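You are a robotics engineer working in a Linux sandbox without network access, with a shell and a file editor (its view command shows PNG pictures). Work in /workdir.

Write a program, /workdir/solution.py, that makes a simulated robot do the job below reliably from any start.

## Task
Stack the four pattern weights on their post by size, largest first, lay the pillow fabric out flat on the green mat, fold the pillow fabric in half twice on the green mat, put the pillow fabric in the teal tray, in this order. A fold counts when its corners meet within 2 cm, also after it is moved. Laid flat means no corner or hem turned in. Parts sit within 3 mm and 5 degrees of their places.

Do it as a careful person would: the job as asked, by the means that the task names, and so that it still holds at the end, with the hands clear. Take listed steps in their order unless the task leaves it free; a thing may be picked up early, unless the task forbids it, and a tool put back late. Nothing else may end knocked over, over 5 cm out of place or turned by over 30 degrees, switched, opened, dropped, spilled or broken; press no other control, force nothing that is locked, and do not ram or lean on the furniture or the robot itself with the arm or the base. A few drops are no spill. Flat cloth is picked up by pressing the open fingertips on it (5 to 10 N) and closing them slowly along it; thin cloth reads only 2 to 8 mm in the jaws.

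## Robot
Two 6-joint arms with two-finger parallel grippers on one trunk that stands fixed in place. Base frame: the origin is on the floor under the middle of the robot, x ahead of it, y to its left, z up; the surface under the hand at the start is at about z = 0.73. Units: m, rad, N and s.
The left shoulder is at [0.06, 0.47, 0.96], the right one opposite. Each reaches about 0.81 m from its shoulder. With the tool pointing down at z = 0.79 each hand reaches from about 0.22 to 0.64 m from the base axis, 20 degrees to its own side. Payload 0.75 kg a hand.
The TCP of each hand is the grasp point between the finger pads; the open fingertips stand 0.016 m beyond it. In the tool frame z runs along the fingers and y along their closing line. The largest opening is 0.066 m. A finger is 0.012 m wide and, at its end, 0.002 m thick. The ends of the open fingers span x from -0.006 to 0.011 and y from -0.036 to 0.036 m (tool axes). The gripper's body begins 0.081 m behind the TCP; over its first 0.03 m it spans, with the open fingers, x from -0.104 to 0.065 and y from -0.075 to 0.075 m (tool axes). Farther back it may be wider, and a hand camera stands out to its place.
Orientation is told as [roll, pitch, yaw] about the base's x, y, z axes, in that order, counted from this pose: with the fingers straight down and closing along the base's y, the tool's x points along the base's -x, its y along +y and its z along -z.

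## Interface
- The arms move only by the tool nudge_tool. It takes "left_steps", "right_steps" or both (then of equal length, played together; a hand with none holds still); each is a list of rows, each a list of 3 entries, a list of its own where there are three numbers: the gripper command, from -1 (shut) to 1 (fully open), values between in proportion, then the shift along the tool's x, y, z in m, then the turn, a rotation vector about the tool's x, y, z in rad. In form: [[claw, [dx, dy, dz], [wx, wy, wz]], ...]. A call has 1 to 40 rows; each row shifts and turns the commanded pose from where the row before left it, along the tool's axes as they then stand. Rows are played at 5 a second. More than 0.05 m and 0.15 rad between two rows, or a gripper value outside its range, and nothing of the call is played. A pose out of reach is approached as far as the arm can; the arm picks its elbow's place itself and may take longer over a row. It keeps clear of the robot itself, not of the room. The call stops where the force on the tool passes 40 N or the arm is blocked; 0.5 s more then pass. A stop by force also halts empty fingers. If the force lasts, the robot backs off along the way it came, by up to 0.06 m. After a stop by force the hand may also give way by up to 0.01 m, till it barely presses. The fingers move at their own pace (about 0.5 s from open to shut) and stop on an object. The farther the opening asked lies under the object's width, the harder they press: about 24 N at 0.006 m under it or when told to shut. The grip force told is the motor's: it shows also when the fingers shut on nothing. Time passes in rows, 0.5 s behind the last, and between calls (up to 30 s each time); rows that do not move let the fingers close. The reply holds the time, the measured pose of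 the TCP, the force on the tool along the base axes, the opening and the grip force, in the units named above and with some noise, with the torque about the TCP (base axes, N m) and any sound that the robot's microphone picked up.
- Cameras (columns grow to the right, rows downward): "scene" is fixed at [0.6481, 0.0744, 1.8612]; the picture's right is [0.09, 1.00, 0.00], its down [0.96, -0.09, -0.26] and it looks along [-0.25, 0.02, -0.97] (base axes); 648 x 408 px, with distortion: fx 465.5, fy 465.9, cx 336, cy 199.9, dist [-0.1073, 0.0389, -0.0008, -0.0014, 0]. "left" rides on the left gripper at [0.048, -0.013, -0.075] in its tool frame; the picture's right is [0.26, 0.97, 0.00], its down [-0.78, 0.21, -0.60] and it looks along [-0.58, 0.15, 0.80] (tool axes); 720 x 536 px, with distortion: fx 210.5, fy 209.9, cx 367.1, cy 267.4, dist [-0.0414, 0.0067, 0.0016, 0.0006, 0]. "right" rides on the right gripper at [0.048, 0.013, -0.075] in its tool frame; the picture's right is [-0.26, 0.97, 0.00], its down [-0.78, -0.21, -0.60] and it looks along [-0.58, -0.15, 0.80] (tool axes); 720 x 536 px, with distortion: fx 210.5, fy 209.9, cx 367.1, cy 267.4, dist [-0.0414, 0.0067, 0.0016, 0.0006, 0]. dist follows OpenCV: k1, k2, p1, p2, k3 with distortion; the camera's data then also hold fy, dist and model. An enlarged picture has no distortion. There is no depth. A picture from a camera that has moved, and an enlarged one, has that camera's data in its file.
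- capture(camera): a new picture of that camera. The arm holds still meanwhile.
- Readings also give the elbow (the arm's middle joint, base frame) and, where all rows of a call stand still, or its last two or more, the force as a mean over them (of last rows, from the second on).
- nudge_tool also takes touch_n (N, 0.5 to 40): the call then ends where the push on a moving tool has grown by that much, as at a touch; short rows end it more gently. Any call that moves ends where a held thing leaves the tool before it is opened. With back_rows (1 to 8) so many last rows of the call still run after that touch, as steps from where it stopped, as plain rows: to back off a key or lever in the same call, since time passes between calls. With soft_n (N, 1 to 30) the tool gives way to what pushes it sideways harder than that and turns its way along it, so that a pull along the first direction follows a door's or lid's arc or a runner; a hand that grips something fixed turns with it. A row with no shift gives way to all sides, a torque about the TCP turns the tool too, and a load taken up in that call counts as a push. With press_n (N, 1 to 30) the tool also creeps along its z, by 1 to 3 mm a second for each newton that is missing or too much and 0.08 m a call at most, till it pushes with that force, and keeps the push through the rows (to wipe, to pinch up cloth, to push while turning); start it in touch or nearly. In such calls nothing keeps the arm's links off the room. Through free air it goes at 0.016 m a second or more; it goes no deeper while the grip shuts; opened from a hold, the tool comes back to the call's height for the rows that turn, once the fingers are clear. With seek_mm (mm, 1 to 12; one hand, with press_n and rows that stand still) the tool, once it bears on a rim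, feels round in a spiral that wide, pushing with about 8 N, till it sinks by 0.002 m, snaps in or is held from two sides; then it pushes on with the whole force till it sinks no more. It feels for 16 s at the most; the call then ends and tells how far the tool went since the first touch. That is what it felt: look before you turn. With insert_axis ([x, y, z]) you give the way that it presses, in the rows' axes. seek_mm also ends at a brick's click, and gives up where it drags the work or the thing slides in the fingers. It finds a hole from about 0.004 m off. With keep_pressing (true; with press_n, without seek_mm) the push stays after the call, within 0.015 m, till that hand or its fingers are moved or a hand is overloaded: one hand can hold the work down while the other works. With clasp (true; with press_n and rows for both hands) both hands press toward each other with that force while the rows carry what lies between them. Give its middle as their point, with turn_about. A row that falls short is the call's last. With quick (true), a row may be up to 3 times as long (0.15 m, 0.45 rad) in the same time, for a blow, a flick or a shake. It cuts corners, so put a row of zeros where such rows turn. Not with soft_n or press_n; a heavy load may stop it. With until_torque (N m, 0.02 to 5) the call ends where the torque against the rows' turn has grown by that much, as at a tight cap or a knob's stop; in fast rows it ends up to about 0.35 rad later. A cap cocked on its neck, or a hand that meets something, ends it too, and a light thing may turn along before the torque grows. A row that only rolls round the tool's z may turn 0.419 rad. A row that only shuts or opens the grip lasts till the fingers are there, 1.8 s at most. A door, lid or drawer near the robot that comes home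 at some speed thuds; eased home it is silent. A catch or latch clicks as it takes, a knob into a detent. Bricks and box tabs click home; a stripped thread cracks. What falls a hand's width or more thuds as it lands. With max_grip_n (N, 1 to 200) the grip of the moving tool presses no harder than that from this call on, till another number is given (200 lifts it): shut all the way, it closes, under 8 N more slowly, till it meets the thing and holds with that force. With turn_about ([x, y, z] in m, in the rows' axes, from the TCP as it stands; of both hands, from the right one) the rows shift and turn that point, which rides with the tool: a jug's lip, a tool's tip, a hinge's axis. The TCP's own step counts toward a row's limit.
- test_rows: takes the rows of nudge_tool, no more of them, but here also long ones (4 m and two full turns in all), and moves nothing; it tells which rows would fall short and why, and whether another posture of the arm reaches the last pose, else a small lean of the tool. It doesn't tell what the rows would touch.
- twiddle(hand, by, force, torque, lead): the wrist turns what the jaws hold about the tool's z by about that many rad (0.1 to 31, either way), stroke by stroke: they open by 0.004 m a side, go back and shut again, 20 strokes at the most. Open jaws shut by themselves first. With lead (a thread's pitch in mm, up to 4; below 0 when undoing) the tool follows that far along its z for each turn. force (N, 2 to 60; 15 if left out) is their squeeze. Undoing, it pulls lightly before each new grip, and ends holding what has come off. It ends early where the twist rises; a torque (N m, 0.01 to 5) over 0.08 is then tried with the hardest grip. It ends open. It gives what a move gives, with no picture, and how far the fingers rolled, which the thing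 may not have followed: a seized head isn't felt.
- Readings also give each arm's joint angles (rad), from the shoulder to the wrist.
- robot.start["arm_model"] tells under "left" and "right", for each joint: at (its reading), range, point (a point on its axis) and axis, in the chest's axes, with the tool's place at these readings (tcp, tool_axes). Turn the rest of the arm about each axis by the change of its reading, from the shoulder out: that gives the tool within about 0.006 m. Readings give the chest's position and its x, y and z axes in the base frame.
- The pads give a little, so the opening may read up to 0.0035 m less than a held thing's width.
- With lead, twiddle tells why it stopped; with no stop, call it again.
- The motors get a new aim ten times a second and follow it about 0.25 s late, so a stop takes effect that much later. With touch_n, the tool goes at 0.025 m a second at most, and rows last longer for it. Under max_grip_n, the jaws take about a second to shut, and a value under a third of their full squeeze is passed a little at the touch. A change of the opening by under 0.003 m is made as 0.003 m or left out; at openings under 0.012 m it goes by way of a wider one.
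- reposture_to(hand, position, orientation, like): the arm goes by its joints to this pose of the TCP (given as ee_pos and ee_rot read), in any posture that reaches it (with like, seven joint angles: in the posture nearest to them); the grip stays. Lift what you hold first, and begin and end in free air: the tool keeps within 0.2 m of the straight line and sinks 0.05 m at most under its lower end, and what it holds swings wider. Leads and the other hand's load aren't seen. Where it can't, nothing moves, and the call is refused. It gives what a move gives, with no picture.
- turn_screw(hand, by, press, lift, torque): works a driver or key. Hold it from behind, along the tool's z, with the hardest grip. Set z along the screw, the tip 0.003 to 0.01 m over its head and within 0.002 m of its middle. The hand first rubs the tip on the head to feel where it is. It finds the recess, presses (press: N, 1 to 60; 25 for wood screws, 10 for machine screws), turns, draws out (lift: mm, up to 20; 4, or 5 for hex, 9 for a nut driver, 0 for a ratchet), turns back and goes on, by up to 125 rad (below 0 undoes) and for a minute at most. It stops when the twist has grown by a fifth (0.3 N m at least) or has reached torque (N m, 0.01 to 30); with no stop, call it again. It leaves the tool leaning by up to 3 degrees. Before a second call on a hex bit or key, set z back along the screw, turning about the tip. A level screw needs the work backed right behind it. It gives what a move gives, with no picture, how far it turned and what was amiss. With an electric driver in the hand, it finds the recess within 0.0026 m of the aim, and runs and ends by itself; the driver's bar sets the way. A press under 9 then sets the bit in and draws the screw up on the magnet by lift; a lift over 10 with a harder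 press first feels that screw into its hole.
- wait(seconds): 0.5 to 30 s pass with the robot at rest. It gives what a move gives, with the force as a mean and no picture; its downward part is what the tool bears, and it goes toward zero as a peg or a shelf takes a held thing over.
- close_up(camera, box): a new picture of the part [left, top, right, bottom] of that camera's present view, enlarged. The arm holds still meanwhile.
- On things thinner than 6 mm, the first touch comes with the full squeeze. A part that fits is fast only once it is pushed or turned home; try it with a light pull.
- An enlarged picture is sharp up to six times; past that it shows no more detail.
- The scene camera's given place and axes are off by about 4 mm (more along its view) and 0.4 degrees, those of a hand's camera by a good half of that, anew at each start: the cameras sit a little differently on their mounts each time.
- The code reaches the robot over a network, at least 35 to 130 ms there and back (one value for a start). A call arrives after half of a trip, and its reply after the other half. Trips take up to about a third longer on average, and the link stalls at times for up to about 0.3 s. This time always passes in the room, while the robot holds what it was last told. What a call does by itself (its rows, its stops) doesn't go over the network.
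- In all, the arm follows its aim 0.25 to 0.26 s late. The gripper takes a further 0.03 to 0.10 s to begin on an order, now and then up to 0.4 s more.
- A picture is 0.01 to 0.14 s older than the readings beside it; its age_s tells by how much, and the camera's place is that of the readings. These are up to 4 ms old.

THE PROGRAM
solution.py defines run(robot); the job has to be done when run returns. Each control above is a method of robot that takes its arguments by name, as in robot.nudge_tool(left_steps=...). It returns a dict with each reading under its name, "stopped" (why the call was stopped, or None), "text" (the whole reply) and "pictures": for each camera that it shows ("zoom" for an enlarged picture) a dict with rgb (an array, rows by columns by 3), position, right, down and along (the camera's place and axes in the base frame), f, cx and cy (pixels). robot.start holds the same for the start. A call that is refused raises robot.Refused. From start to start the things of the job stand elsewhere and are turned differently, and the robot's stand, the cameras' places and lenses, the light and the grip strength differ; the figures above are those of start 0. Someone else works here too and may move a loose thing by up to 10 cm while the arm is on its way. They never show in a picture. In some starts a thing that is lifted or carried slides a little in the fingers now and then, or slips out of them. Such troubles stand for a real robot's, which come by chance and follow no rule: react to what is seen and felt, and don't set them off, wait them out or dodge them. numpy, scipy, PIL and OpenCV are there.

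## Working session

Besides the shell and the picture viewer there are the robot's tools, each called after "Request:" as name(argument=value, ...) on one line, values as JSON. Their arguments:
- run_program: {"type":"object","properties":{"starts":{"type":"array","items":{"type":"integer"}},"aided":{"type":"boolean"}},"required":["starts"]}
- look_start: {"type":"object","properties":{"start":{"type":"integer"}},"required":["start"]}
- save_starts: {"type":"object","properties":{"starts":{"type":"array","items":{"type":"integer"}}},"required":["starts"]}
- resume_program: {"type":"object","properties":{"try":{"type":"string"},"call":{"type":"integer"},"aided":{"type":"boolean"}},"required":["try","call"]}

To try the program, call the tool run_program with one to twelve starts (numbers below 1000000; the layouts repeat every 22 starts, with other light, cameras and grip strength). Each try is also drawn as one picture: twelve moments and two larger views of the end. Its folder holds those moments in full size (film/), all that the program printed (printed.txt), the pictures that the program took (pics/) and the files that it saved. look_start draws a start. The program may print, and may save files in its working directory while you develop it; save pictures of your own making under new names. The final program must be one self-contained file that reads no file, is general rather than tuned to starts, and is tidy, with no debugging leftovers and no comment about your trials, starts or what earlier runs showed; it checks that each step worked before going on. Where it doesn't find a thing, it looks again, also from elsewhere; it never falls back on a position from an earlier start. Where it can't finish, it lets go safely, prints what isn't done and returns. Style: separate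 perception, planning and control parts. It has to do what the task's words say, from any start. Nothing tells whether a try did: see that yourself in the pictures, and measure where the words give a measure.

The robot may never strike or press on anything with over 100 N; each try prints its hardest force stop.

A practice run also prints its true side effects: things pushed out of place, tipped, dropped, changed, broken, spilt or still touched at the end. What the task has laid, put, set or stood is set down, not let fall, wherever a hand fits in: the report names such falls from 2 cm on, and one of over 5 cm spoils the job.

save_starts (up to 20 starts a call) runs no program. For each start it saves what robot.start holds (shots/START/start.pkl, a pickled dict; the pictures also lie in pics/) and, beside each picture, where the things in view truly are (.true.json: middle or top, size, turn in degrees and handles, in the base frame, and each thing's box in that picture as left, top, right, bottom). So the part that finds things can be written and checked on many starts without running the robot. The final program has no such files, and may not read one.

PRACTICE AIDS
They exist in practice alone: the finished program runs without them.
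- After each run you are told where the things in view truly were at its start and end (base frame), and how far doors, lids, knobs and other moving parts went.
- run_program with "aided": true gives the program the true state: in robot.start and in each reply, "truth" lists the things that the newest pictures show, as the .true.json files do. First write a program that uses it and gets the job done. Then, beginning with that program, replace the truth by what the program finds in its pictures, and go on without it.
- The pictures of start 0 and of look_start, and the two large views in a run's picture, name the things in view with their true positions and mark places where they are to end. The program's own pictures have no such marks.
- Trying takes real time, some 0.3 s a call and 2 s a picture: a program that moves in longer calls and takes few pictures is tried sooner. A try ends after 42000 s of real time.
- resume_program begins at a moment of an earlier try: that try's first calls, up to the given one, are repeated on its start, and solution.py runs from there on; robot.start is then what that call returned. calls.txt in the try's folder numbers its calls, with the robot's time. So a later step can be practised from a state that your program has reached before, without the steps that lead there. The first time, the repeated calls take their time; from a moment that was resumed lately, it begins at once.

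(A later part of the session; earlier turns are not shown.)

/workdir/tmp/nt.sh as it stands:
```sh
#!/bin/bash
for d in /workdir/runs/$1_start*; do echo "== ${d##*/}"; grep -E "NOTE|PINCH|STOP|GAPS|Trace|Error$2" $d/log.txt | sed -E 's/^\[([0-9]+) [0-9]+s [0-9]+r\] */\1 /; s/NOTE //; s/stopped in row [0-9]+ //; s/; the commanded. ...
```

```bash
cd /workdir && cat src/50_rig.py src/15_things.py; cat e38.py; cat e67.py
```

```text
# ========================================================================= control

class Rig:
    """The robot, moved by true fingertip poses and seen through calibrated cameras."""

    ROWS_A_SECOND = 5
    ROWS_A_CALL = 40
    # Friction leaves each joint about this far behind its command (rad), and weight this far beyond.
    LAG = np.array([0.003, 0.010, 0.008, 0.002, 0.003, 0.004])
    DROOP = np.array([0.0, 0.010, 0.008, 0.0, 0.0, 0.0])

    def __init__(self, robot):
        self.robot = robot
        self.reading = start = robot.start
        chest = Pose(np.array(start["chest position"]), np.array(start["chest axes"]).T)
        self.arms = {hand: ArmModel(start["arm_model"][hand], chest) for hand in HANDS}
        self.cameras = {name: View(start["pictures"][name]) for name in ("scene", *HANDS)}
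        self.scene = self.cameras["scene"]
        self.command = {hand: self.read_pose(hand) for hand in HANDS}
        self.aim = {hand: self.angles(hand) for hand in HANDS}
        self.lead = {hand: np.zeros(6) for hand in HANDS}
        self.jaws = {hand: FULL_OPENING for hand in HANDS}
        self.adrift = set(HANDS)
        for hand, arm in self.arms.items():
            tool, camera = self.read_pose(hand), self.cameras[hand].pose
            arm.mount = Pose((camera.point - tool.point) @ tool.axes - FINGERTIP, tool.axes.T @ camera.axes)

    # ---- readings

    def read_pose(self, hand):
        axes = Rotation.from_euler("xyz", self.reading[hand + "_ee_rot"]).as_matrix() @ TOOL_DOWN
        return Pose(np.array(self.reading[hand + "_ee_pos"]), axes)

    def angles(self, hand):
        """The joint angles, refined by the pose reading, which has more digits."""
        arm = self.arms[hand]
        told = np.array(self.reading[hand + "_joint angles"])[arm.JOINTS]
        refined, miss = arm.solve(self.read_pose(hand), told, arm.read_pose, ease=0.0, bent=False)
        return refined if miss < 3e-4 else told

    def tip(self, hand):
        return self.arms[hand].tip_pose(self.angles(hand))

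    def goal(self, hand):
        """The fingertip pose last asked for."""
        return self.arms[hand].tip_pose(self.aim[hand])

    def miss(self, hand):
        return np.clip(self.goal(hand).point - self.tip(hand).point, -0.006, 0.006)

    def opening(self, hand):
        return self.reading[hand + "_opening"]

    def holds(self, hand):
        return self.jaws[hand] < self.opening(hand) - 0.0012

    def push(self, hand):
        """How hard the hand bears down."""
        return self.reading[hand + "_wrist_force"][2]

    # ---- cameras

    def view(self, camera, around):
        """A camera's whole picture, or an enlarged one of the part around some points."""
        if around is None:
            view = View(self.robot.capture(camera=camera)["pictures"][camera])
        else:
            box = self.cameras[camera].box_around(around)
            view = View(self.robot.close_up(camera=camera, box=box)["pictures"]["zoom"])
        view.pose = self.cameras[camera].pose
        return view

    def hand_view(self, hand, around=None):
        self.cameras[hand].pose = self.arms[hand].camera_pose(self.angles(hand))
        return self.view(hand, around)

    def scene_view(self, around=None):
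        return self.view("scene", around)

    # ---- motion

    def move(self, paths, speed=0.2, jaws=None, rest=0, **options):
        """Lead the fingertips of one or both hands through poses, in step; False if stopped on the way."""
        arms = [self.arms[hand] for hand in paths]
        rows = [np.array([self.aim[hand] for hand in paths])]
        for goals in zip(*([path] if isinstance(path, Pose) else path for path in paths.values())):
            rows.extend(plan_leg(arms, rows[-1], goals, speed / self.ROWS_A_SECOND))
        return self.follow(dict(zip(paths, np.swapaxes(rows[1:] + rows[-1:] * rest, 0, 1))), jaws, **options)

    def steer(self, hand, pose, speed=0.06):
        """Move to a pose, aiming past it by as much as the hand has missed its last goal."""
        return self.move({hand: Pose(pose.point + self.miss(hand), pose.axes)}, speed)

    def set_jaws(self, jaws, rows=1, rest=0, **options):
        """Open or shut the jaws, evenly over some rows, with the arms still."""
        return self.play({hand: [self.command[hand]] * (rows + rest) for hand in jaws}, jaws, rows, **options)

    def follow(self, tracks, jaws=None, **options):
        """Play joint tracks, commanding each joint ahead of its aim by what friction holds it back."""
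        for hand in sorted(self.adrift.intersection(tracks)):
            if self.goal(hand).point[2] > TABLE_Z + 0.025:
                self.anchor(hand, self.aim[hand])
        commands = {hand: [] for hand in tracks}
        for hand, track in tracks.items():
            for angles in track:
                self.lead[hand] = np.clip(self.lead[hand] + 3 * (angles - self.aim[hand]), -self.LAG, self.LAG)
                self.aim[hand] = angles
                commands[hand].append(self.arms[hand].read_pose(angles + self.lead[hand] - self.DROOP))
        return self.play(commands, jaws or {}, **options)

    def swing(self, hand, pose):
        """Go to a pose in free air by the joints: rows cannot lead the wrist through its straight posture."""
        if not self.anchor(hand, self.arms[hand].solve(pose, self.aim[hand] * [1, 1, 1, 0, 1, 0], bent=False)[0]):
            raise Mishap("an arm cannot take its posture")

    def anchor(self, hand, angles):
        """Set an arm's command outright. Rows are relative to it, and it is unknown at first and after a stop."""
        pose = self.arms[hand].read_pose(angles - self.DROOP)
        orientation = Rotation.from_matrix(pose.axes @ TOOL_DOWN).as_euler("xyz")
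        try:
            self.reading = self.robot.reposture_to(hand=hand, position=pose.point.tolist(),
                                                   orientation=orientation.tolist(),
                                                   like=np.insert(angles, 2, 0.0).tolist())
        except self.robot.Refused:
            log('NOTE REFUSED', traceback.format_exc()[-200:].strip().splitlines()[-1])  #dev
            return False
        self.command[hand], self.aim[hand] = pose, angles
        self.adrift.discard(hand)
        return True

    def play(self, commands, jaws, jaw_rows=None, **options):
        """Go through commanded TCP poses; False if stopped by force or by the end of the reach.

        Soft things that settle in the jaws also end a call, so the rest is then played on."""
        total = len(next(iter(commands.values())))
        widths = {hand: np.interp(np.arange(total) + 1, [0, jaw_rows or total],
                                  [self.jaws[hand], jaws.get(hand, self.jaws[hand])]) for hand in commands}
        self.jaws.update(jaws)
        done = 0
        while done < total:
            rows, origins = self.rows_for(commands, widths, done)
            self.reading = self.robot.nudge_tool(**rows, **options)
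            if not self.reading["stopped"] and "out of reach" not in self.reading["text"]:
                done = origins[-1] + 1
                continue
            log('STOP', self.reading["stopped"])  #dev
            self.adrift.update(HANDS)
            settled = re.search(r"row (\d+).*left the tool", self.reading["text"])
            for hand in commands if settled else HANDS:
                self.command[hand] = self.arms[hand].read_pose(self.angles(hand) - self.DROOP)
            if not settled:
                for hand in HANDS:
                    self.aim[hand], self.lead[hand] = self.angles(hand), np.zeros(6)
                return False
            done = origins[min(int(settled[1]), len(origins)) - 1]
        return True

    def rows_for(self, commands, widths, first):
        """The rows of one call, from a given pose on, and the pose that each row leads toward."""
        rows, origins = {hand + "_steps": [] for hand in commands}, []
        for index in range(first, len(next(iter(commands.values())))):
            legs = {hand: (self.command[hand], poses[index]) for hand, poses in commands.items()}
            parts = 1 + int(max(max(length(end.point - begin.point) / 0.0495,
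                                    length(turn_vector(begin.axes.T @ end.axes)) / 0.149)
                                for begin, end in legs.values()))
            if len(origins) + parts > self.ROWS_A_CALL:
                break
            origins += [index] * parts
            for (hand, leg), part in product(legs.items(), range(1, parts + 1)):
                last, pose = self.command[hand], blend(*leg, part / parts)
                rows[hand + "_steps"].append([float(np.clip(2 * widths[hand][index] / FULL_OPENING - 1, -1, 1)),
                                              ((pose.point - last.point) @ last.axes).round(7).tolist(),
                                              turn_vector(last.axes.T @ pose.axes).round(7).tolist()])
                self.command[hand] = pose
        return rows, origins


class EdgeMap(TopView):
    """A map in which outlines are sought: each place tells how clearly, and which way, an edge runs there."""

    def __init__(self, view, middle, spread, size, step, height):
        super().__init__(view, middle, spread + size / 2 + 4 * step, step, height)
        light = np.log(cv2.GaussianBlur(np.float32(self.rgb), (0, 0), 1.2) + 25)
        along_x, along_y = np.gradient(light, axis=(0, 1))
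        doubled = ((along_x + 1j * along_y) ** 2).sum(-1)
        self.edges = doubled / (np.abs(doubled) + 0.04 * np.sqrt(np.abs(doubled)) + 1e-4)
        self.edges[ndimage.binary_dilation(self.rgb.max(-1) == 0, iterations=4)] = 0
        self.sought = length(self.places - np.asarray(middle)[:2]) <= spread

    def match(self, outline, normals):
        """The place about which an outline fits best, and how well, from 0 to 1."""
        cells = np.round(outline / self.step).astype(int)
        half = np.abs(cells).max()
        stencil = np.zeros((2 * half + 1, 2 * half + 1), complex)
        np.add.at(stencil, tuple((cells + half).T), np.exp(2j * normals) / len(normals))
        scores = sum(cv2.filter2D(np.float32(part(self.edges)), -1, np.float32(part(stencil)))
                     for part in (np.real, np.imag))
        best = np.unravel_index(np.argmax(scores * self.sought), scores.shape)
        around = tuple(slice(max(index - 2, 0), index + 3) for index in best)
        weights = np.maximum(scores[around] - 0.9 * scores[best], 1e-9)
        return np.average(self.places[around].reshape(-1, 2), axis=0, weights=weights.ravel()), float(scores[best])


def find_disc(view, near, spread, diameters, height, step=0.001):
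    """The middle of level, concentric circles near a place, and how well they show."""
    angles = np.tile(np.linspace(0, 2 * np.pi, 720, endpoint=False), len(diameters))
    outline = heading(angles) * np.repeat(diameters, 720)[:, None] / 2
    return EdgeMap(view, near, spread, max(diameters), step, height).match(outline, angles)


def find_rim(view, near, spread, size, height):
    """The rim of a tray or basket near a place, and how well it shows."""
    edges = EdgeMap(view, near, spread, length(size), 0.002, height)
    run = np.linspace(-0.43, 0.43, 100)
    sides = np.concatenate([np.c_[np.full_like(run, side), run] for side in (-0.5, 0.5)])
    outline, normals = np.r_[sides, sides[:, ::-1]] * size, np.repeat([0, np.pi / 2], len(sides))

    def best_of(yaws):
        return max((edges.match(outline @ turn(yaw * UP)[:2, :2].T, normals + yaw) + (yaw,) for yaw in yaws),
                   key=lambda fit: fit[1])

    middle, score, yaw = best_of(best_of(np.arange(-0.78, 0.78, 0.03))[2] + np.arange(-0.02, 0.021, 0.01))
    return Rectangle(middle, np.array(size), yaw), score


def teal_patch(view):
    """The middle of the largest teal thing on the table."""
    top = TopView(view, (0.5, 0.0), 0.75, 0.003, 0.02)
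    hue, saturation, value = hue_saturation_value(top.rgb)
    patches = top.patches(top.closed((hue > 176) & (hue < 215) & (saturation > 0.22) & (value > 0.15), 0.01), 0.004)
    return Rectangle.around(top.outline(max(patches, key=np.sum))).middle if patches else None


def find_weight(view, diameter, near, spread, foot, step=0.0007):
    """The middle of a weight that lies at a height over the table, and how well it shows."""
    return find_disc(view, near, spread, [diameter, diameter, WEIGHT_HOLE], foot + WEIGHT_THICKNESS, step)


def find_post(view, near, spread, step=0.0005, least_score=0.45):
    middle, score = find_disc(view, near, spread, [POST_BASE_DIAMETER], POST_BASE_HEIGHT, step)
    log('post', middle, round(score, 2), off_truth('weight post', middle))  #dev
    return middle if score > least_score else None


Obstacle = namedtuple("Obstacle", "outline height")
Vessel = namedtuple("Vessel", "rim_size wall height floor")
VESSELS = {"teal tray": Vessel((0.197, 0.257), 0.003, 0.04, 0.004),
           "basket": Vessel((0.215, 0.195), 0.005, 0.06, 0.005),
           "weight tray": Vessel((0.17, 0.15), 0.01, 0.012, 0.007)}


class Table:
    """Where things were last seen."""

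    def __init__(self, mat):
        self.mat = mat
        self.post = None
        self.weights = {}
        self.vessels = {}

    @property
    def obstacles(self):
        post = [Obstacle(Rectangle(self.post, np.full(2, width), 0.0), height)
                for width, height in ((0.95 * POST_BASE_DIAMETER, POST_BASE_HEIGHT), (0.05, POST_HEIGHT))]
        return list(self.vessels.values()) + post

    def vessel_at(self, place):
        return next((name for name, vessel in self.vessels.items() if vessel.outline.depth(place) > 0), None)

    def floor_at(self, place):
        name = self.vessel_at(place)
        return VESSELS[name].floor if name else 0.0

    def see_post(self, view):
        near, spread = (self.mat.middle, 0.55) if self.post is None else (self.post, 0.2)
        seen = find_post(view, near, spread, 0.002)
        self.post = self.post if seen is None else seen

    def see_vessel(self, view, name, near, spread=0.12):
        kind = VESSELS[name]
        rim, score = find_rim(view, near, spread, kind.rim_size, kind.height)
        log(name, rim.middle, round(score, 2), off_truth(name, rim.middle))  #dev
        if score > 0.4:
            self.vessels[name] = Obstacle(rim.grown(kind.wall / 2), kind.height)
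        return score > 0.4

    def see_weight(self, view, diameter, near, spread, step=0.0007):
        """Look for a loose weight, in its tray or on the table."""
        middle, score = find_weight(view, diameter, near, spread, self.floor_at(near), step)
        middle, score = find_weight(view, diameter, middle, 0.015, self.floor_at(middle), step)
        log('weight', diameter, middle, round(score, 2), off_truth(diameter, middle))  #dev
        if score > 0.66:
            self.weights[diameter] = middle
        return score > 0.66


def main(robot):
    rig=Rig(robot); table=Table(calibrate(rig)); KEEP.update(limit=V.get('limit',300),again=V.get('again',0),seed=V.get('seed',0)); CHOICES.update(V.get('choices',{})); P.update(V.get('P',{}))
    try:
        if V.get('weights'):
            park(rig); survey(rig,table); stack_weights(rig,table); Q=np.array(Spy.truth['weight post']['centre'])
            log('NOTE W',[ss(1000*(np.array(Spy.truth[n+' pattern weight']['centre'])-[*Q[:2],0.73])) for n in ('large','medium','small','tiny')])
        put_fabric_away(rig,table,[]); log('NOTE DONE',round(Spy.t))
    except StepFailed as e: log('NOTE FAILED',e)
def s1(rig,table,seen): seen,KEEP['side']=turn_strip(rig,table,seen); return seen
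STAGES=[fold_lengthwise,s1,lambda r,t,s:fold_crosswise(r,t,s,KEEP['side']),turn_packet,put_in_tray]
def main(robot):
    rig,table=resumed(robot); P.update(V.get('P',{})); log('NOTE',str(V).replace("'",'').replace(' ','')); seen=look_afresh(rig,table); KEEP.update(V.get('keep',{}))
    for k in range(V.get('from',0),V.get('to',5)):
        seen=STAGES[k](rig,table,seen); log('NOTE at',Spy.n)
```

```bash
cd /workdir && bash tmp/nt.sh 133 | cut -c1-1400
```

```text
== 133_start22
44 Pl0.0026|57 tip [334,283,165,192][13,6,-2]|57 34|66 tip [332,283,167,200][0,6,1]|66 -34|75 tip [333,287,164,190][0,7,1]|75 -10|79 Pr0.0018|89 l1:355 r0:21 c1:2|94 STOP (left hand): LT|96 Pl0.0021|104 dis 0 c3:3 c2:3|116 GAPS [423, 311, 438, 293, 543, 508]|116 oooo 14 25|116 stretch 1 3|126 GAPS [433, 311, 439, 307, 538, 531]|126 oooo 10 23|126 FLAT 166 -1.0|126 P |129 axis 0.87 0 -0.04|130 axis 0.76 -1 -0.04|133 Pl0.0023|134 Pr0.0023|143 FOLD[18,-438,0][15,-441,0]|143 size [18,14] 1.044|144 axis 0.52 6 -0.04|150 right 0-3[-8,3,0]1-2[-10,7,0]|154 FOLD[-421,-4,0][-423,0,0]|154 size [15,3] 1.037|155 near [-8,3,0]|160 Pr0.0023|161 Pl0.0042|165 end [519,11]|167 [-37,1,49] [-46,-7,19]|169 [-22,9,53] [-46,9,47]|171 [16,-3,4] [-5,-8,20]|175 FOLD[26,[-10,-4,21],[-6,4,1],[6,-1,1],[10,1,5]]|175 size [23,3] 1.083|189 FOLD[16,[-3,-4,9],[-8,4,1],[2,-1,2],[8,2,5]]|189 size [23,3] 1.084|200 FOLD[16,[-4,4,10],[5,8,1],[-2,-2,2],[1,-8,5]]|200 size [20,6] 1.088|205 Pl0.0021|213 STOP (left hand): LT|214 Pl0.0023|223 Pl0.0023|230 STOP (left hand): LT|232 Pl0.0021|241 Pl0.0023|245 MISHAP the jaws get no clean hold of all layers|256 Pl0.0021|258 STOP (left hand): LT|270 tip [16,352,451,216][25,-2,16]|270 -45|279 tip [16,360,463,214][13,8,30]|279 88|288 tip [14,360,463,238][13,-1,16]|288 -32|292 Pr0.0018|302 no corner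 l3:415 r2:42|313 tip [437,230,19,336][0,-23,9]|313 37|322 tip [438,225,12,326][-16
== 133_start23
44 Pl0.0032|57 tip [329,263,137,210][3,-2,0]|57 -27|61 Pr0.0014|71 l1:403 r0:39 c1:2|77 Pl0.0025|83 dis 0 c3:1 c2:3|95 GAPS [419, 307, 436, 291, 531, 511]|95 oooo 11 6|95 stretch 1 3|105 GAPS [428, 309, 436, 301, 529, 529]|105 oooo 8 4|105 FLAT 147 -1.0|105 P |108 axis 0.86 -1 -0.04|109 axis 0.78 2 -0.04|111 STOP (left hand): LT|113 Pl0.0021|114 Pr0.0023|125 FOLD[80,-431,0][78,-431,1]|125 size [19,13] 1.046|126 axis 0.76 7 -0.04|132 right 0-3[-10,5,0]1-2[-11,6,0]|136 FOLD[-433,-6,0][-434,-5,0]|136 size [21,9] 1.043|137 near [-10,5,0]|142 Pr0.0025|143 Pl0.0051|147 end [509,-13]|149 [-32,4,50] [-43,1,20]|151 [-29,13,64] [-53,5,28]|153 [24,-4,0] [2,-1,16]|157 FOLD[27,[-7,2,17],[-9,3,1],[0,-5,1],[15,-1,1]]|157 size [19,11] 1.086|171 FOLD[24,[-2,0,11],[-10,4,1],[-2,-4,1],[14,0,1]]|171 size [19,9] 1.087|182 FOLD[25,[-1,1,11],[2,11,1],[-5,1,1],[3,-14,1]]|182 size [19,9] 1.071|188 Pl0.0051|197 FOLD[19,[-1,2,20],[3,7,4],[-1,-1,6],[-1,-8,16]]|197 size [18,-11] 1.007|197 in 8|197 DONE 294|
== 133_start24
44 Pl0.0078|50 tip [175,112,-22,109]None|51 MISHAP no corner of the fabric hangs free|55 STOP (left hand): the force on the tool passed its limit at 87 N (the readings are from after the stop)|65 STOP (left hand): the force on the tool passed its limit at 77 N (the readings are from after the stop)|67 STOP (left hand): the force on the tool passed its limit at 46 N (the readings are from after the stop)|70 Pl0.0046|82 tip [300,170,45,202][4,-4,1]|82 -81|91 tip [334,187,57,234][-1,11,-2]|91 30|95 Pr0.0014|105 l2:546 r0:31 c2:105|112 Pl0.0058|118 dis 243 c3:2 c2:95|132 tip [347,141,21,273][3,1,3]|132 -18|136 Pr0.0014|146 l2:507 r0:25 c2:49|152 Pl0.0084|158 dis 275 c3:4 c1:161|172 tip [474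,189,-10,397][3,-1,1]|172 -34|181 tip [475,179,-16,404][1,-5,1]|181 -61|190 tip [477,198,-7,409][1,2,2]|190 -43|199 tip [466,195,3,389][-2,-1,1]|199 -49|203 Pr0.0014|213 l1:415 r0:30 c1:3|218 STOP (left hand): LT|220 Pl0.0026|228 dis 62 c3:15 c2:2|240 GAPS [413, 294, 421, 288, 538, 476]|240 xxoo 31 11|240 rub 0 True|252 GAPS [414, 291, 420, 289, 539, 475]|252 xxoo 30 15|252 rub 1 True|263 GAPS [423, 303, 424, 299, 525, 515]|263 oooo 14 0|263 stretch 1 3|273 GAPS [424, 302, 432, 302, 523, 526]|273 oooo 12 -3|273 stretch 0 2|283 GAPS [427, 305, 433, 304, 531, 523]|283 oooo 13 -4|283 relay -1|289 Pr0.0026|297 Pl0.0023|303 dis 0 c3:2 c2:1|314 GAPS [404, 294, 437, 298, 518, 509]|314 ooox 12 5|314 rub 
== 133_start25
44 Pl0.002|57 tip [342,292,178,205][5,4,-1]|57 -35|66 tip [341,288,169,214][4,5,0]|66 -43|75 tip [338,284,163,216][5,6,0]|75 -42|84 tip [335,273,152,224][-2,7,0]|84 -32|88 Pr0.0017|98 l1:356 r0:22 c1:11|104 Pl0.0034|110 dis 211 c3:1 c2:161|124 tip [342,9,228,428][5,-3,30]|124 -6|128 Pr0.0017|138 l2:448 r3:49 c2:30|144 Pl0.0024|147 STOP (left hand): LT|153 dis 409 c2:70 c2:14|167 tip [234,416,327,11]None|168 MISHAP no corner of the fabric hangs free|183 Pl0.002|195 tip [351,26,242,434]None|196 MISHAP no corner of the fabric hangs free|211 Pl0.0041|223 tip [306,-2,181,368][-9,16,20]|223 -32|232 tip [300,4,182,364][-6,17,19]|232 -37|241 tip [311,4,198,382][-11,5,19]|241 -2|245 Pr0.0017|255 l2:473 r3:39 c2:60|260 STOP (left hand): LT|262 Pl0.0024|270 dis 173 c0:111 c1:38|284 tip [485,254,13,379][37,0,-4]|284 -85|293 tip [493,266,2,386][31,-8,2]|293 13|297 Pr0.0017|307 l1:433 r0:37 c1:3|313 Pl0.0024|317 STOP (left hand): LT|320 dis 72 c3:2 c2:30|335 GAPS [347, 260, 371, 267, 481, 407]|335 ooxx 20 -11|335 relay 1|341 Pr0.0024|349 Pl0.0024|352 STOP (right hand): LT|356 STOP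 (right hand): LT|359 dis 60 c0:1 c1:7|375 GAPS [409, 286, 343, 310, 476, 481]|375 ooxx 10 3|375 FAILED time|
== 133_start26
44 Pl0.0025|57 tip [348,296,164,205][-3,1,2]|57 30|61 Pr0.0015|71 l1:371 r0:20 c1:2|77 Pl0.0022|83 dis 0 c3:2 c2:2|95 GAPS [418, 308, 433, 301, 543, 503]|95 oooo 17 18|95 stretch 1 3|105 GAPS [432, 312, 437, 306, 538, 529]|105 oooo 11 13|105 FLAT 138 -1.0|105 P |108 axis 0.89 0 -0.04|109 axis 0.77 1 -0.04|112 STOP (left hand): LT|113 Pl0.0019|114 Pr0.0022|122 STOP (left hand): LT|124 Pl0.0022|126 STOP (right hand): LT|136 FOLD[146,-344,0][155,-358,0]|136 size [12,-28] 0.735|137 axis 0.27 -22 -0.04|143 right 0-3[-12,15,0]1-2[-17,-2,1]|147 FOLD[-419,7,-1][-424,-10,0]|147 size [30,-5] 0.754|148 near [-12,15,0]|153 STOP (right hand): LT|154 Pr0.0025|155 Pl0.0028|159 end [495,-6]|163 [-34,2,20] [-94,160,4]|165 [-44,4,27] [-114,167,15]|167 [-15,1,16] [-97,174,10]|171 FOLD[-97,174,10][-33,6,17]|171 size [30,1] 0.944|185 FOLD[-91,176,12][-22,8,11]|185 size [30,1] 0.946|196 FOLD[143,136,16][-2,23,12]|196 size [31,2] 0.935|202 Pl0.0034|211 FOLD[190,[125,64,17],[-38,-20,5],[-40,-31,22],[-47,-12,17]]|211 size [30,-13] 0.876|211 in 6|211 DONE 296|
== 133_start27
44 Pl0.002|57 tip [341,290,172,203][2,6,1]|57 -13|61 Pr0.002|71 l1:353 r0:17 c1:2|77 Pl0.0022|83 dis 0 c3:3 c2:4|95 GAPS [420, 311, 436, 304, 542, 511]|95 xooo 17 14|95 rub 0 True|106 GAPS [412, 311, 436, 305, 542, 505]|106 oooo 24 14|106 stretch 1 3|117 GAPS [436, 312, 438, 309, 543, 529]|117 oooo 11 3|117 FLAT 164 -1.0|117 P |120 axis 0.87 0 0.0|121 axis 0.77 0 -0.04|123 STOP (right hand): LT|125 STOP (left hand): LT|126 Pl0.002|127 Pr0.0024|136 Pl0.0024|146 FOLD[44,-436,0][41,-435,1]|146 size [20,12] 1.046|147 axis 0.62 7 -0.04|153 right 0-3[-9,-1,-1]1-2[-11,5,0]|157 FOLD[-416,-20,0][-418,-14,1]|157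 size [14,0] 1.021|158 near [-9,-1,-1]|162 STOP (left hand): the force on the tool passed its limit at 51 N (the readings are from after the stop)|163 Pr0.0022|164 Pl0.0045|168 end [516,13]|172 [-31,2,44] [-42,-4,17]|174 [-22,14,45] [-61,2,18]|176 [5,3,1] [-22,-5,19]|180 FOLD[38,[-20,-3,20],[2,2,1],[12,-3,1],[6,5,2]]|180 size [18,10] 1.078|194 FOLD[19,[-8,-4,11],[-2,2,1],[8,-3,1],[2,5,3]]|194 size [18,11] 1.08|205 FOLD[19,[-5,8,11],[2,3,1],[-2,-8,1],[4,-2,2]]|205 size [19,11] 1.073|210 Pl0.0041|219 FOLD[17,[-4,7,17],[2,0,5],[-2,-7,7],[2,1,7]]|219 size [15,-3] 1.019|219 in 13|219 DONE 328|
== 133_start28
44 Pl0.0023|57 tip [342,269,155,214][2,1,0]|57 12|61 Pr0.0015|71 l2:463 r0:19 c2:75|77 STOP (left hand): LT|78 Pl0.0019|86 dis 188 c0:121 c2:118|100 tip [476,227,17,373][2,-5,1]|100 35|109 tip [473,224,21,375][-1,-5,0]|109 16|113 Pr0.0015|123 l1:413 r0:18 c1:2|129 Pl0.0023|135 dis 60 c0:57 c2:10|149 tip [365,14,237,445][11,5,-1]|149 -89|158 tip [368,14,214,435][-6,9,2]|158 60|167 tip [370,18,242,445][6,7,-1]|167 -36|171 Pr0.0015|181 no corner l2:504 r3:30|192 tip [248,439,337,17][-21,7,14]|192 73|201 tip [250,439,350,7][-11,16,15]|201 -87|210 tip [252,443,345,14][-10,7,15]|210 46|219 tip [255,445,353,14][-3,17,13]|219 -87|228 tip [250,442,335,2][-9,8,14]|228 -24|232 Pl0.0015|242 no corner l1:37 r2:462|242 MISHAP the fabric shows no long hem|257 Pl0.0023|269 tip [13,257,370,239][5,-1,5]|269 -22|273 Pr0.0015|283 no corner l1:502 r2:29|294 tip [456,200,14,350][6,-7,0]|294 54|303 tip [469,199,5,325][-3,-6,15]|303 28|307 Pl0.0015|317 l0:35 r1:407 c1:2|322 STOP (right hand): LT|324 Pr0.0023|332 dis 79 c2:2 c3:34|344 GAPS [414, 293, 426, 239, 533, 458]|344 xoxx 21 36|344 FAILED time|
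== 133_start30
44 Pl0.0029|57 tip [326,253,163,216][-1,4,3]|57 -38|66 tip [323,255,158,221][-3,7,2]|66 -16|70 Pr0.0017|80 l1:373 r0:19 c1:1|86 Pl0.002|92 dis 0 c3:2 c2:15|104 GAPS [416, 301, 427, 306, 537, 501]|104 xooo 20 7|104 rub 0 True|116 GAPS [411, 305, 437, 304, 545, 498]|116 oooo 23 12|116 stretch 1 3|126 GAPS [434, 310, 438, 310, 542, 528]|126 oooo 10 5|126 FLAT 164 -1.0|126 P |129 axis 0 0 0|130 axis 0.78 1 -0.04|133 Pl0.0023|134 Pr0.002|141 STOP (right hand): LT|143 Pr0.002|152 Pr0.0025|162 FOLD[17,-440,0][18,-441,0]|162 size [20,17] 1.048|163 axis 0.57 7 -0.04|169 right 0-3[-13,1,0]1-2[-13,4,0]|173 FOLD[-402,-47,0][-402,-44,0]|173 size [15,1] 1.011|174 near [-13,1,0]|177 STOP (left hand): the force on the tool passed its limit at 55 N (the readings are from after the stop)|178 Pr0.0029|179 Pl0.0026|183 end [535,-7]|187 [-30,-15,46] [-38,-13,17]|189 [-48,-27,39] [-60,-17,20]|191 [10,-5,8] [-14,-17,11]|195 FOLD[34,[-17,-11,12],[-2,6,1],[12,4,1],[8,1,9]]|195 size [-48,354] 1.563|195 MISHAP the fabric's corners do not meet|199 MISHAP a tip of the fabric is out of reach|203 MISHAP a tip of the fabric is out of reach|207 MISHAP a tip of the fabric is out of reach|211 MISHAP a tip of the fabric is out of reach|215 MISHAP a tip of the fabric is out of reach|219 MISHAP a tip of the fabric is out of reach|223 MISHAP a tip of the fabric is out of reach|223 FAILED a tip of the fabric is out o
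== 133_start31
44 Pl0.0024|57 tip [353,299,172,212][0,14,24]|57 -44|66 tip [349,297,168,213][-16,9,17]|66 32|75 tip [350,300,170,209][-16,15,25]|75 37|79 Pr0.0019|89 l1:380 r0:42 c1:2|95 Pl0.0026|101 dis 30 c3:14 c2:3|113 GAPS [410, 313, 417, 291, 539, 483]|113 oxoo 22 13|113 rub 1 True|124 GAPS [411, 311, 422, 292, 520, 509]|124 oxoo 16 -23|124 relay -1|130 Pr0.0022|138 Pl0.0024|144 dis 30 c3:15 c2:2|155 GAPS [428, 308, 423, 287, 538, 499]|155 oxoo 10 18|155 rub 1 True|166 GAPS [421, 310, 424, 284, 523, 510]|166 xxoo 14 -22|166 rub 0 False|170 GAPS [421, 310, 424, 284, 523, 510]|170 oxoo 16 -22|170 relay -1|176 Pr0.0024|184 Pl0.0026|190 dis 0 c3:1 c2:3|201 GAPS [427, 307, 437, 287, 534, 514]|201 oooo 8 21|201 stretch 1 3|212 GAPS [428, 310, 437, 300, 530, 528]|212 oooo 9 11|212 FLAT 288 -1.0|212 P |215 axis 0.84 0 0.0|216 axis 0.78 0 -0.04|219 STOP (left hand): LT|220 Pl0.002|221 Pr0.0022|230 Pl0.002|232 STOP (left hand): LT|240 Pl0.0022|250 FOLD[-17,-437,0][-15,-438,0]|250 size [20,13] 1.049|251 axis 0.69 5 -0.04|257 right 0-3[-11,3,0]1-2[-11,3,0]|261 FOLD[-423,8,0][-423,8,0]|261 size [18,1] 1.024|262 near [-11,3,0]|267 Pr0.0027|268 Pl0.0032|272 end [516,8]|274 [-29,0,42] [-34,5,19]|276 [-36,10,42] [-45,18,34]|278 [12,2,9] [-3,2,22]|282 FOLD[26,[-8,2,23],[-5,0,1],[6,-4,1],[7,2,10]]|282 size [12,4] 1.042|296 FOLD[15,[-3,1,13],[-7,2,1],[3,-3,1],[7,1,8]]|296 size [13,3] 1.042|307 FOLD[15,[0,2,
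== 133_start32
44 Pl0.0023|57 tip [354,296,167,214][3,6,2]|57 -33|66 tip [355,296,160,215][0,7,2]|66 -11|70 Pr0.0018|80 l1:359 r0:21 c1:7|86 STOP (left hand): LT|87 Pl0.0021|95 dis 299 c3:1 c3:176|109 tip [11,373,490,251][-1,-8,3]|109 62|118 tip [4,367,494,269][14,0,12]|118 11|122 Pl0.0016|132 l2:33 r3:413 c3:2|138 Pr0.0023|144 dis 60 c0:20 c2:5|158 tip [246,442,352,27][9,13,0]|158 -64|167 tip [235,450,375,21][-44,14,8]|167 77|176 tip [252,441,358,28][134,6,-11]|176 88|185 tip [271,463,361,13]None|186 MISHAP no corner of the fabric hangs free|188 STOP (right hand): LT|204 STOP (right hand): LT|205 Pr0.0021|218 tip [236,415,341,46][-8,18,5]|218 59|227 tip [252,417,328,42][-28,15,8]|227 75|236 tip [218,421,345,39][-21,8,6]|236 -90|245 tip [247,415,325,44][-21,16,6]|245 75|254 tip [265,419,333,25][14,35,8]|254 38|258 Pl0.0|269 tip [225,416,344,45][-28,24,6]|269 -23|273 Pl0.0016|283 l1:38 r0:399 c0:2|289 Pr0.0023|295 dis 161 c3:2 c2:110|309 tip [15,369,482,244][64,13,-4]|309 68|318 tip [17,364,475,249][-3,11,2]|318 -81|327 tip [16,369,484,244][0,9,2]|327 78|336 tip [18,364,477,250][-3,10,3]|336 -81|345 tip [15,371,484,245][2,7,1]|345 78|349 Pl0.0018|359 no corner l2:24 r1:490|359 FAILED time|
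== 133_start33
44 Pl0.0025|57 tip [338,290,170,203][8,8,1]|57 -14|61 Pr0.0015|71 l1:361 r0:31 c1:1|76 STOP (left hand): LT|78 Pl0.0025|86 dis 30 c3:17 c2:3|98 GAPS [419, 309, 425, 281, 540, 488]|98 oxoo 13 7|98 rub 1 True|110 GAPS [416, 309, 408, 280, 517, 495]|110 oxoo 8 27|110 relay -1|115 STOP (right hand): LT|117 Pr0.0025|127 Pl0.0077|133 dis 0 c3:4 c2:3|144 GAPS [429, 291, 438, 307, 541, 512]|144 ooox 6 19|144 rub 3 True|156 GAPS [419, 303, 433, 309, 530, 519]|156 oooo 16 19|156 stretch 0 3|166 GAPS [434, 304, 433, 309, 535, 528]|166 oooo 10 19|166 FLAT 232 -1.0|166 P |169 axis 0.89 -2 0.0|170 axis 0.8 -1 0.0|173 Pl0.002|174 Pr0.002|182 STOP (left hand): LT|183 Pl0.002|184 Pr0.002|194 STOP (left hand): LT|195 Pl0.002|196 Pr0.002|206 STOP (left hand): LT|207 Pl0.0025|208 Pr0.002|217 STOP (right hand): LT|218 STOP (right hand): LT|219 Pr0.002|223 MISHAP the jaws get no clean hold of all layers|240 Pr0.008|252 tip [90,393,439,110][-2,10,0]|252 -50|261 tip [75,388,438,104][3,11,0]|261 -45|270 tip [48,388,416,80][0,8,0]|270 -88|279 tip [96,397,438,111][61,24,-3]|279 83|288 tip [104,377,427,105][0,6,0]|288 -89|292 Pl0.001|303 tip [95,399,438,109][2,9,1]|303 -61|307 Pl0.0|310 MISHAP no corner of the fabric hangs free|325 Pr0.0025|326 FAILED time|
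== 133_start34
44 Pl0.002|57 tip [345,295,176,214][-4,6,1]|57 -17|61 Pr0.0015|71 l1:368 r0:20 c1:13|77 Pl0.0022|83 dis 60 c3:2 c2:11|95 GAPS [410, 311, 434, 311, 545, 503]|95 oooo 15 -12|95 stretch 1 3|106 GAPS [422, 309, 432, 309, 528, 526]|106 oooo 15 -19|106 stretch 0 3|116 GAPS [432, 310, 427, 307, 532, 526]|116 oooo 9 -21|116 relay -1|122 Pr0.0022|130 Pl0.002|136 dis 0 c3:2 c2:2|147 GAPS [428, 306, 436, 308, 533, 526]|147 oooo 7 24|147 stretch 1 3|158 GAPS [426, 308, 437, 308, 531, 528]|158 oooo 8 23|158 stretch 0 3|168 GAPS [432, 307, 435, 308, 534, 528]|168 oooo 7 21|168 FLAT 231 -1.0|168 P |171 axis 0.84 -3 -0.04|172 axis 0.74 0 0.0|175 Pl0.0022|176 Pr0.0022|185 FOLD[3,-434,-2][4,-438,-1]|185 size [21,11] 1.049|186 axis 0.64 3 -0.04|192 right 0-3[-6,2,-1]1-2[-10,2,0]|196 FOLD[-429,-1,-3][-433,-1,-2]|196 size [18,8] 1.032|197 near [-6,2,-1]|201 STOP (left hand): the force on the tool passed its limit at 47 N (the readings are from after the stop)|202 Pr0.003|203 Pl0.0037|207 end [535,20]|211 [-38,0,39] [-40,11,27]|213 [-28,17,42] [-42,18,42]|215 [1,4,9] [-9,1,16]|219 FOLD[23,[-9,1,18],[0,0,2],[8,-4,3],[1,4,11]]|219 size [13,12] 1.068|233 FOLD[11,[-4,0,7],[-2,0,2],[6,-4,3],[0,3,8]]|233 size [13,12] 1.067|244 FOLD[12,[-1,4,8],[0,2,2],[-3,-7,3],[3,0,8]]|244 size [15,10] 1.048|250 Pl0.004|259 FOLD[11,[-1,4,14],[2,-2,8],[-3,-6,10],[2,4,14]]|259 size [10,1] 1.005|259 in 12|259 DONE 382|
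```

```bash
cd /workdir && cat tmp/t3.py tmp/hv.py tmp/q.py tmp/nt.sh tmp/nf.sh; grep -n "^def " dev.py
```

```text
import sys; sys.path.insert(0,'/workdir')
from ld import *
# t3.py NNN cols width start:first-last ...  (zoom top views only)
ims=[];lab=[]; w=int(sys.argv[3]); reach=float(os.environ.get('R',0.3))
for a in sys.argv[4:]:
    s,rg=a.split(':'); a,b=map(int,rg.split('-')); r=f'{sys.argv[1]}_start{s}'; mat=Rectangle(*state(r)['keep']['mat'])
    for v in views(r):
        if v.kind=='scene_view' and v.focal[0]>560 and a<=v.n<=b:
            t=TopView(v,mat.middle,reach,2*reach/w); im=t.rgb.copy(); f=v.truth.get('pillow fabric')
            if f:
                off=mat.middle-v.truth['green mat']['top'][:2]
                for k,c in enumerate(f['own_corners']):
                    c=np.array(c)+np.r_[off,0]; p=hit_level(v.pose.point,(c-v.pose.point)[None])[0]
                    q=tuple(int(x) for x in ((p-t.origin)/t.step)[::-1]); cv2.circle(im,q,3,(0,0,255),-1); cv2.putText(im,f'{k}:{1000*(c[2]-.73):.0f}',(q[0]+4,q[1]),0,0.45,(0,255,255),1,cv2.LINE_AA)
            ims.append(im[int(w*.1):int(w*.9)]); lab.append(f'{s}:{v.n}')
sheet(ims,int(sys.argv[2]),labels=lab)
import sys; sys.path.insert(0,'/workdir')
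from ld import *
# hv.py NNN cols start:a-b,...  hand views (upright crop) and zoomed scene views, with true corners
ims=[];lab=[]; cols=int(sys.argv[2]); w=1920//cols; R=float(os.environ.get('R',0.13))
for a in sys.argv[3:]:
    *rr,s,ns=a.split(':'); sys.argv[1]=(rr or [sys.argv[1]])[0]; r=glob.glob(f'/workdir/runs/{sys.argv[1]}_start{s}')+glob.glob(f'/workdir/runs/{sys.argv[1]}_start{s}_*'); r=os.path.basename(r[0]); K=state(r)['keep']; V=views(r)
    for n in ns.split(','):
        a,b=map(int,(n.split('-')*2)[:2])
        for v in V:
            if not a<=v.n<=b or (not v.hand and (v.focal[0]<560 or os.environ.get("H"))): continue
            f=v.truth.get('pillow fabric'); C=np.array(f['own_corners'])+K['off'] if f else []
            if v.hand:
                im=v.rgb.copy(); Q=[np.ravel(v.pixels(c)) for c in C]
                if np.any(v.distortion): im=im[40:340,170:570]; Q=[q-[170,40] for q in Q]
                Q=[(np.array(im.shape[1::-1])-1-q)*w/im.shape[1] for q in Q]; im=cv2.resize(im[::-1,::-1],(w,w*im.shape[0]//im.shape[1]),interpolation=cv2.INTER_CUBIC)
            else:
                mid=hit_level(v.pose.point,v.rays(np.array([v.rgb.shape[1::-1]])/2))[0]; span=min(R*2,abs(v.pose.point[2]-.73)*v.rgb.shape[0]/2/v.focal[0]*1.15)
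                t=TopView(v,mid,span,2*span/w); im=t.rgb[w//8:-w//8-1,:w].copy(); Q=[((hit_level(v.pose.point,(c-v.pose.point)[None])[0]-t.origin)/t.step)[::-1]-[0,w//8] for c in C]
            for k,(q,c) in enumerate(zip(Q,C)):
                q=tuple(int(x) for x in np.clip(q,-999,9999)); cv2.circle(im,q,2,(0,0,255),-1); cv2.putText(im,f'{k}',(q[0]+3,q[1]-2),0,0.45,(0,255,255),1,cv2.LINE_AA)
            ims.append(im); lab.append(f'{s}:{v.n} {(v.hand or " ")[0]}')
sheet(ims,cols,labels=lab)
import pickle,numpy as np,sys
np.set_printoptions(precision=2,suppress=True,linewidth=200)
S=pickle.load(open(f'/workdir/runs/{sys.argv[1]}/state.pkl','rb')); a,b=map(int,sys.argv[2].split('-')); last=None
for n in sorted(S['states']):
    if a<=n<=b:
        d=pickle.loads(S['states'][n]); s=' '.join(f"{np.array(d['reading'][h+'_joint angles'])[4:]}{np.array(d['reading'][h+'_ee_pos'])}" for h in ('left','right'))
        if s!=last: print(n,s)
        last=s
#!/bin/bash
for d in /workdir/runs/$1_start*; do echo "== ${d##*/}"; grep -E "NOTE|PINCH|STOP|GAPS|Trace|Error$2" $d/log.txt | sed -E 's/^\[([0-9]+) [0-9]+s [0-9]+r\] */\1 /; s/NOTE //; s/stopped in row [0-9]+ //; s/; the commanded.*//; s/the held thing left the tool/LT/; s/PINCHED (.)[a-z]+ /P\1/' | cut -c1-150 | tr '\n' '|'; echo; done
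#!/bin/bash
# fold-related notes only
for d in /workdir/runs/$1_start*; do echo "== ${d##*/}"; awk '/NOTE FLAT/{on=1} on||/MISHAP|FAILED|STOP.*force|Trace/{print} /MISHAP/{on=0}' $d/log.txt | grep -E "NOTE|PINCH|STOP|Trace|Error" | grep -vE "left the tool|NOTE P |NOTE P$" | sed -E 's/^\[([0-9]+) [0-9]+s [0-9]+r\] */\1 /; s/NOTE //; s/stopped in row [0-9]+ //; s/; the commanded.*//; s/PINCHED (.)[a-z]+ 0.00/P\1/; s/the force on the tool passed its limit at/F/; s/\(the readings.*//; s/^[0-9]+ (size|P[lr]|axis|near|end|\[|in )/\1/' | cut -c1-110 | tr '\n' '|'; echo; done
7:def log(*a): print(f'[{Spy.n} {Spy.t:.0f}s {time.time()-_T0:.0f}r]', *a, file=_LOG, flush=True)
26:def _spy_view(name):
36:def _init(self, robot): _plain_init(self, robot); Spy.rig = self
38:def where(rig, *hands):
42:def fab():
45:def off_truth(name, p):
49:def restore(robot):
60:def run(robot):
68:def variant(rig, starts):
70:def true_obstacles():
77:def gaps():
81:def held_corners(rig):
85:def tip_error(rig,h,tip):
89:def which_corner(tip):
92:def TC(): return np.array(Spy.truth['pillow fabric']['own_corners'])[:,:2]+KEEP['off'][:2]
93:def cg(tag=''):
99:def mark():
101:def moved():
103:def top_error(place):
107:def resumed(robot):
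112:def polar(tag):
116:def modes(tag):
122:def TC3(): return 1000*np.array(Spy.truth['pillow fabric']['own_corners'])
123:def ss(v): return str(np.round(v).astype(int).tolist()).replace(' ','')
124:def pairs(): C=TC3(); return ss(C[0]-C[1])+ss(C[3]-C[2])
127:def draw(rig):
131:def swing_test(rig,fold):
135:def true_slant():
138:def halves():
141:def md(tag,r):
146:def two(tag):
150:def relate():
154:def shot(rig,h):
```

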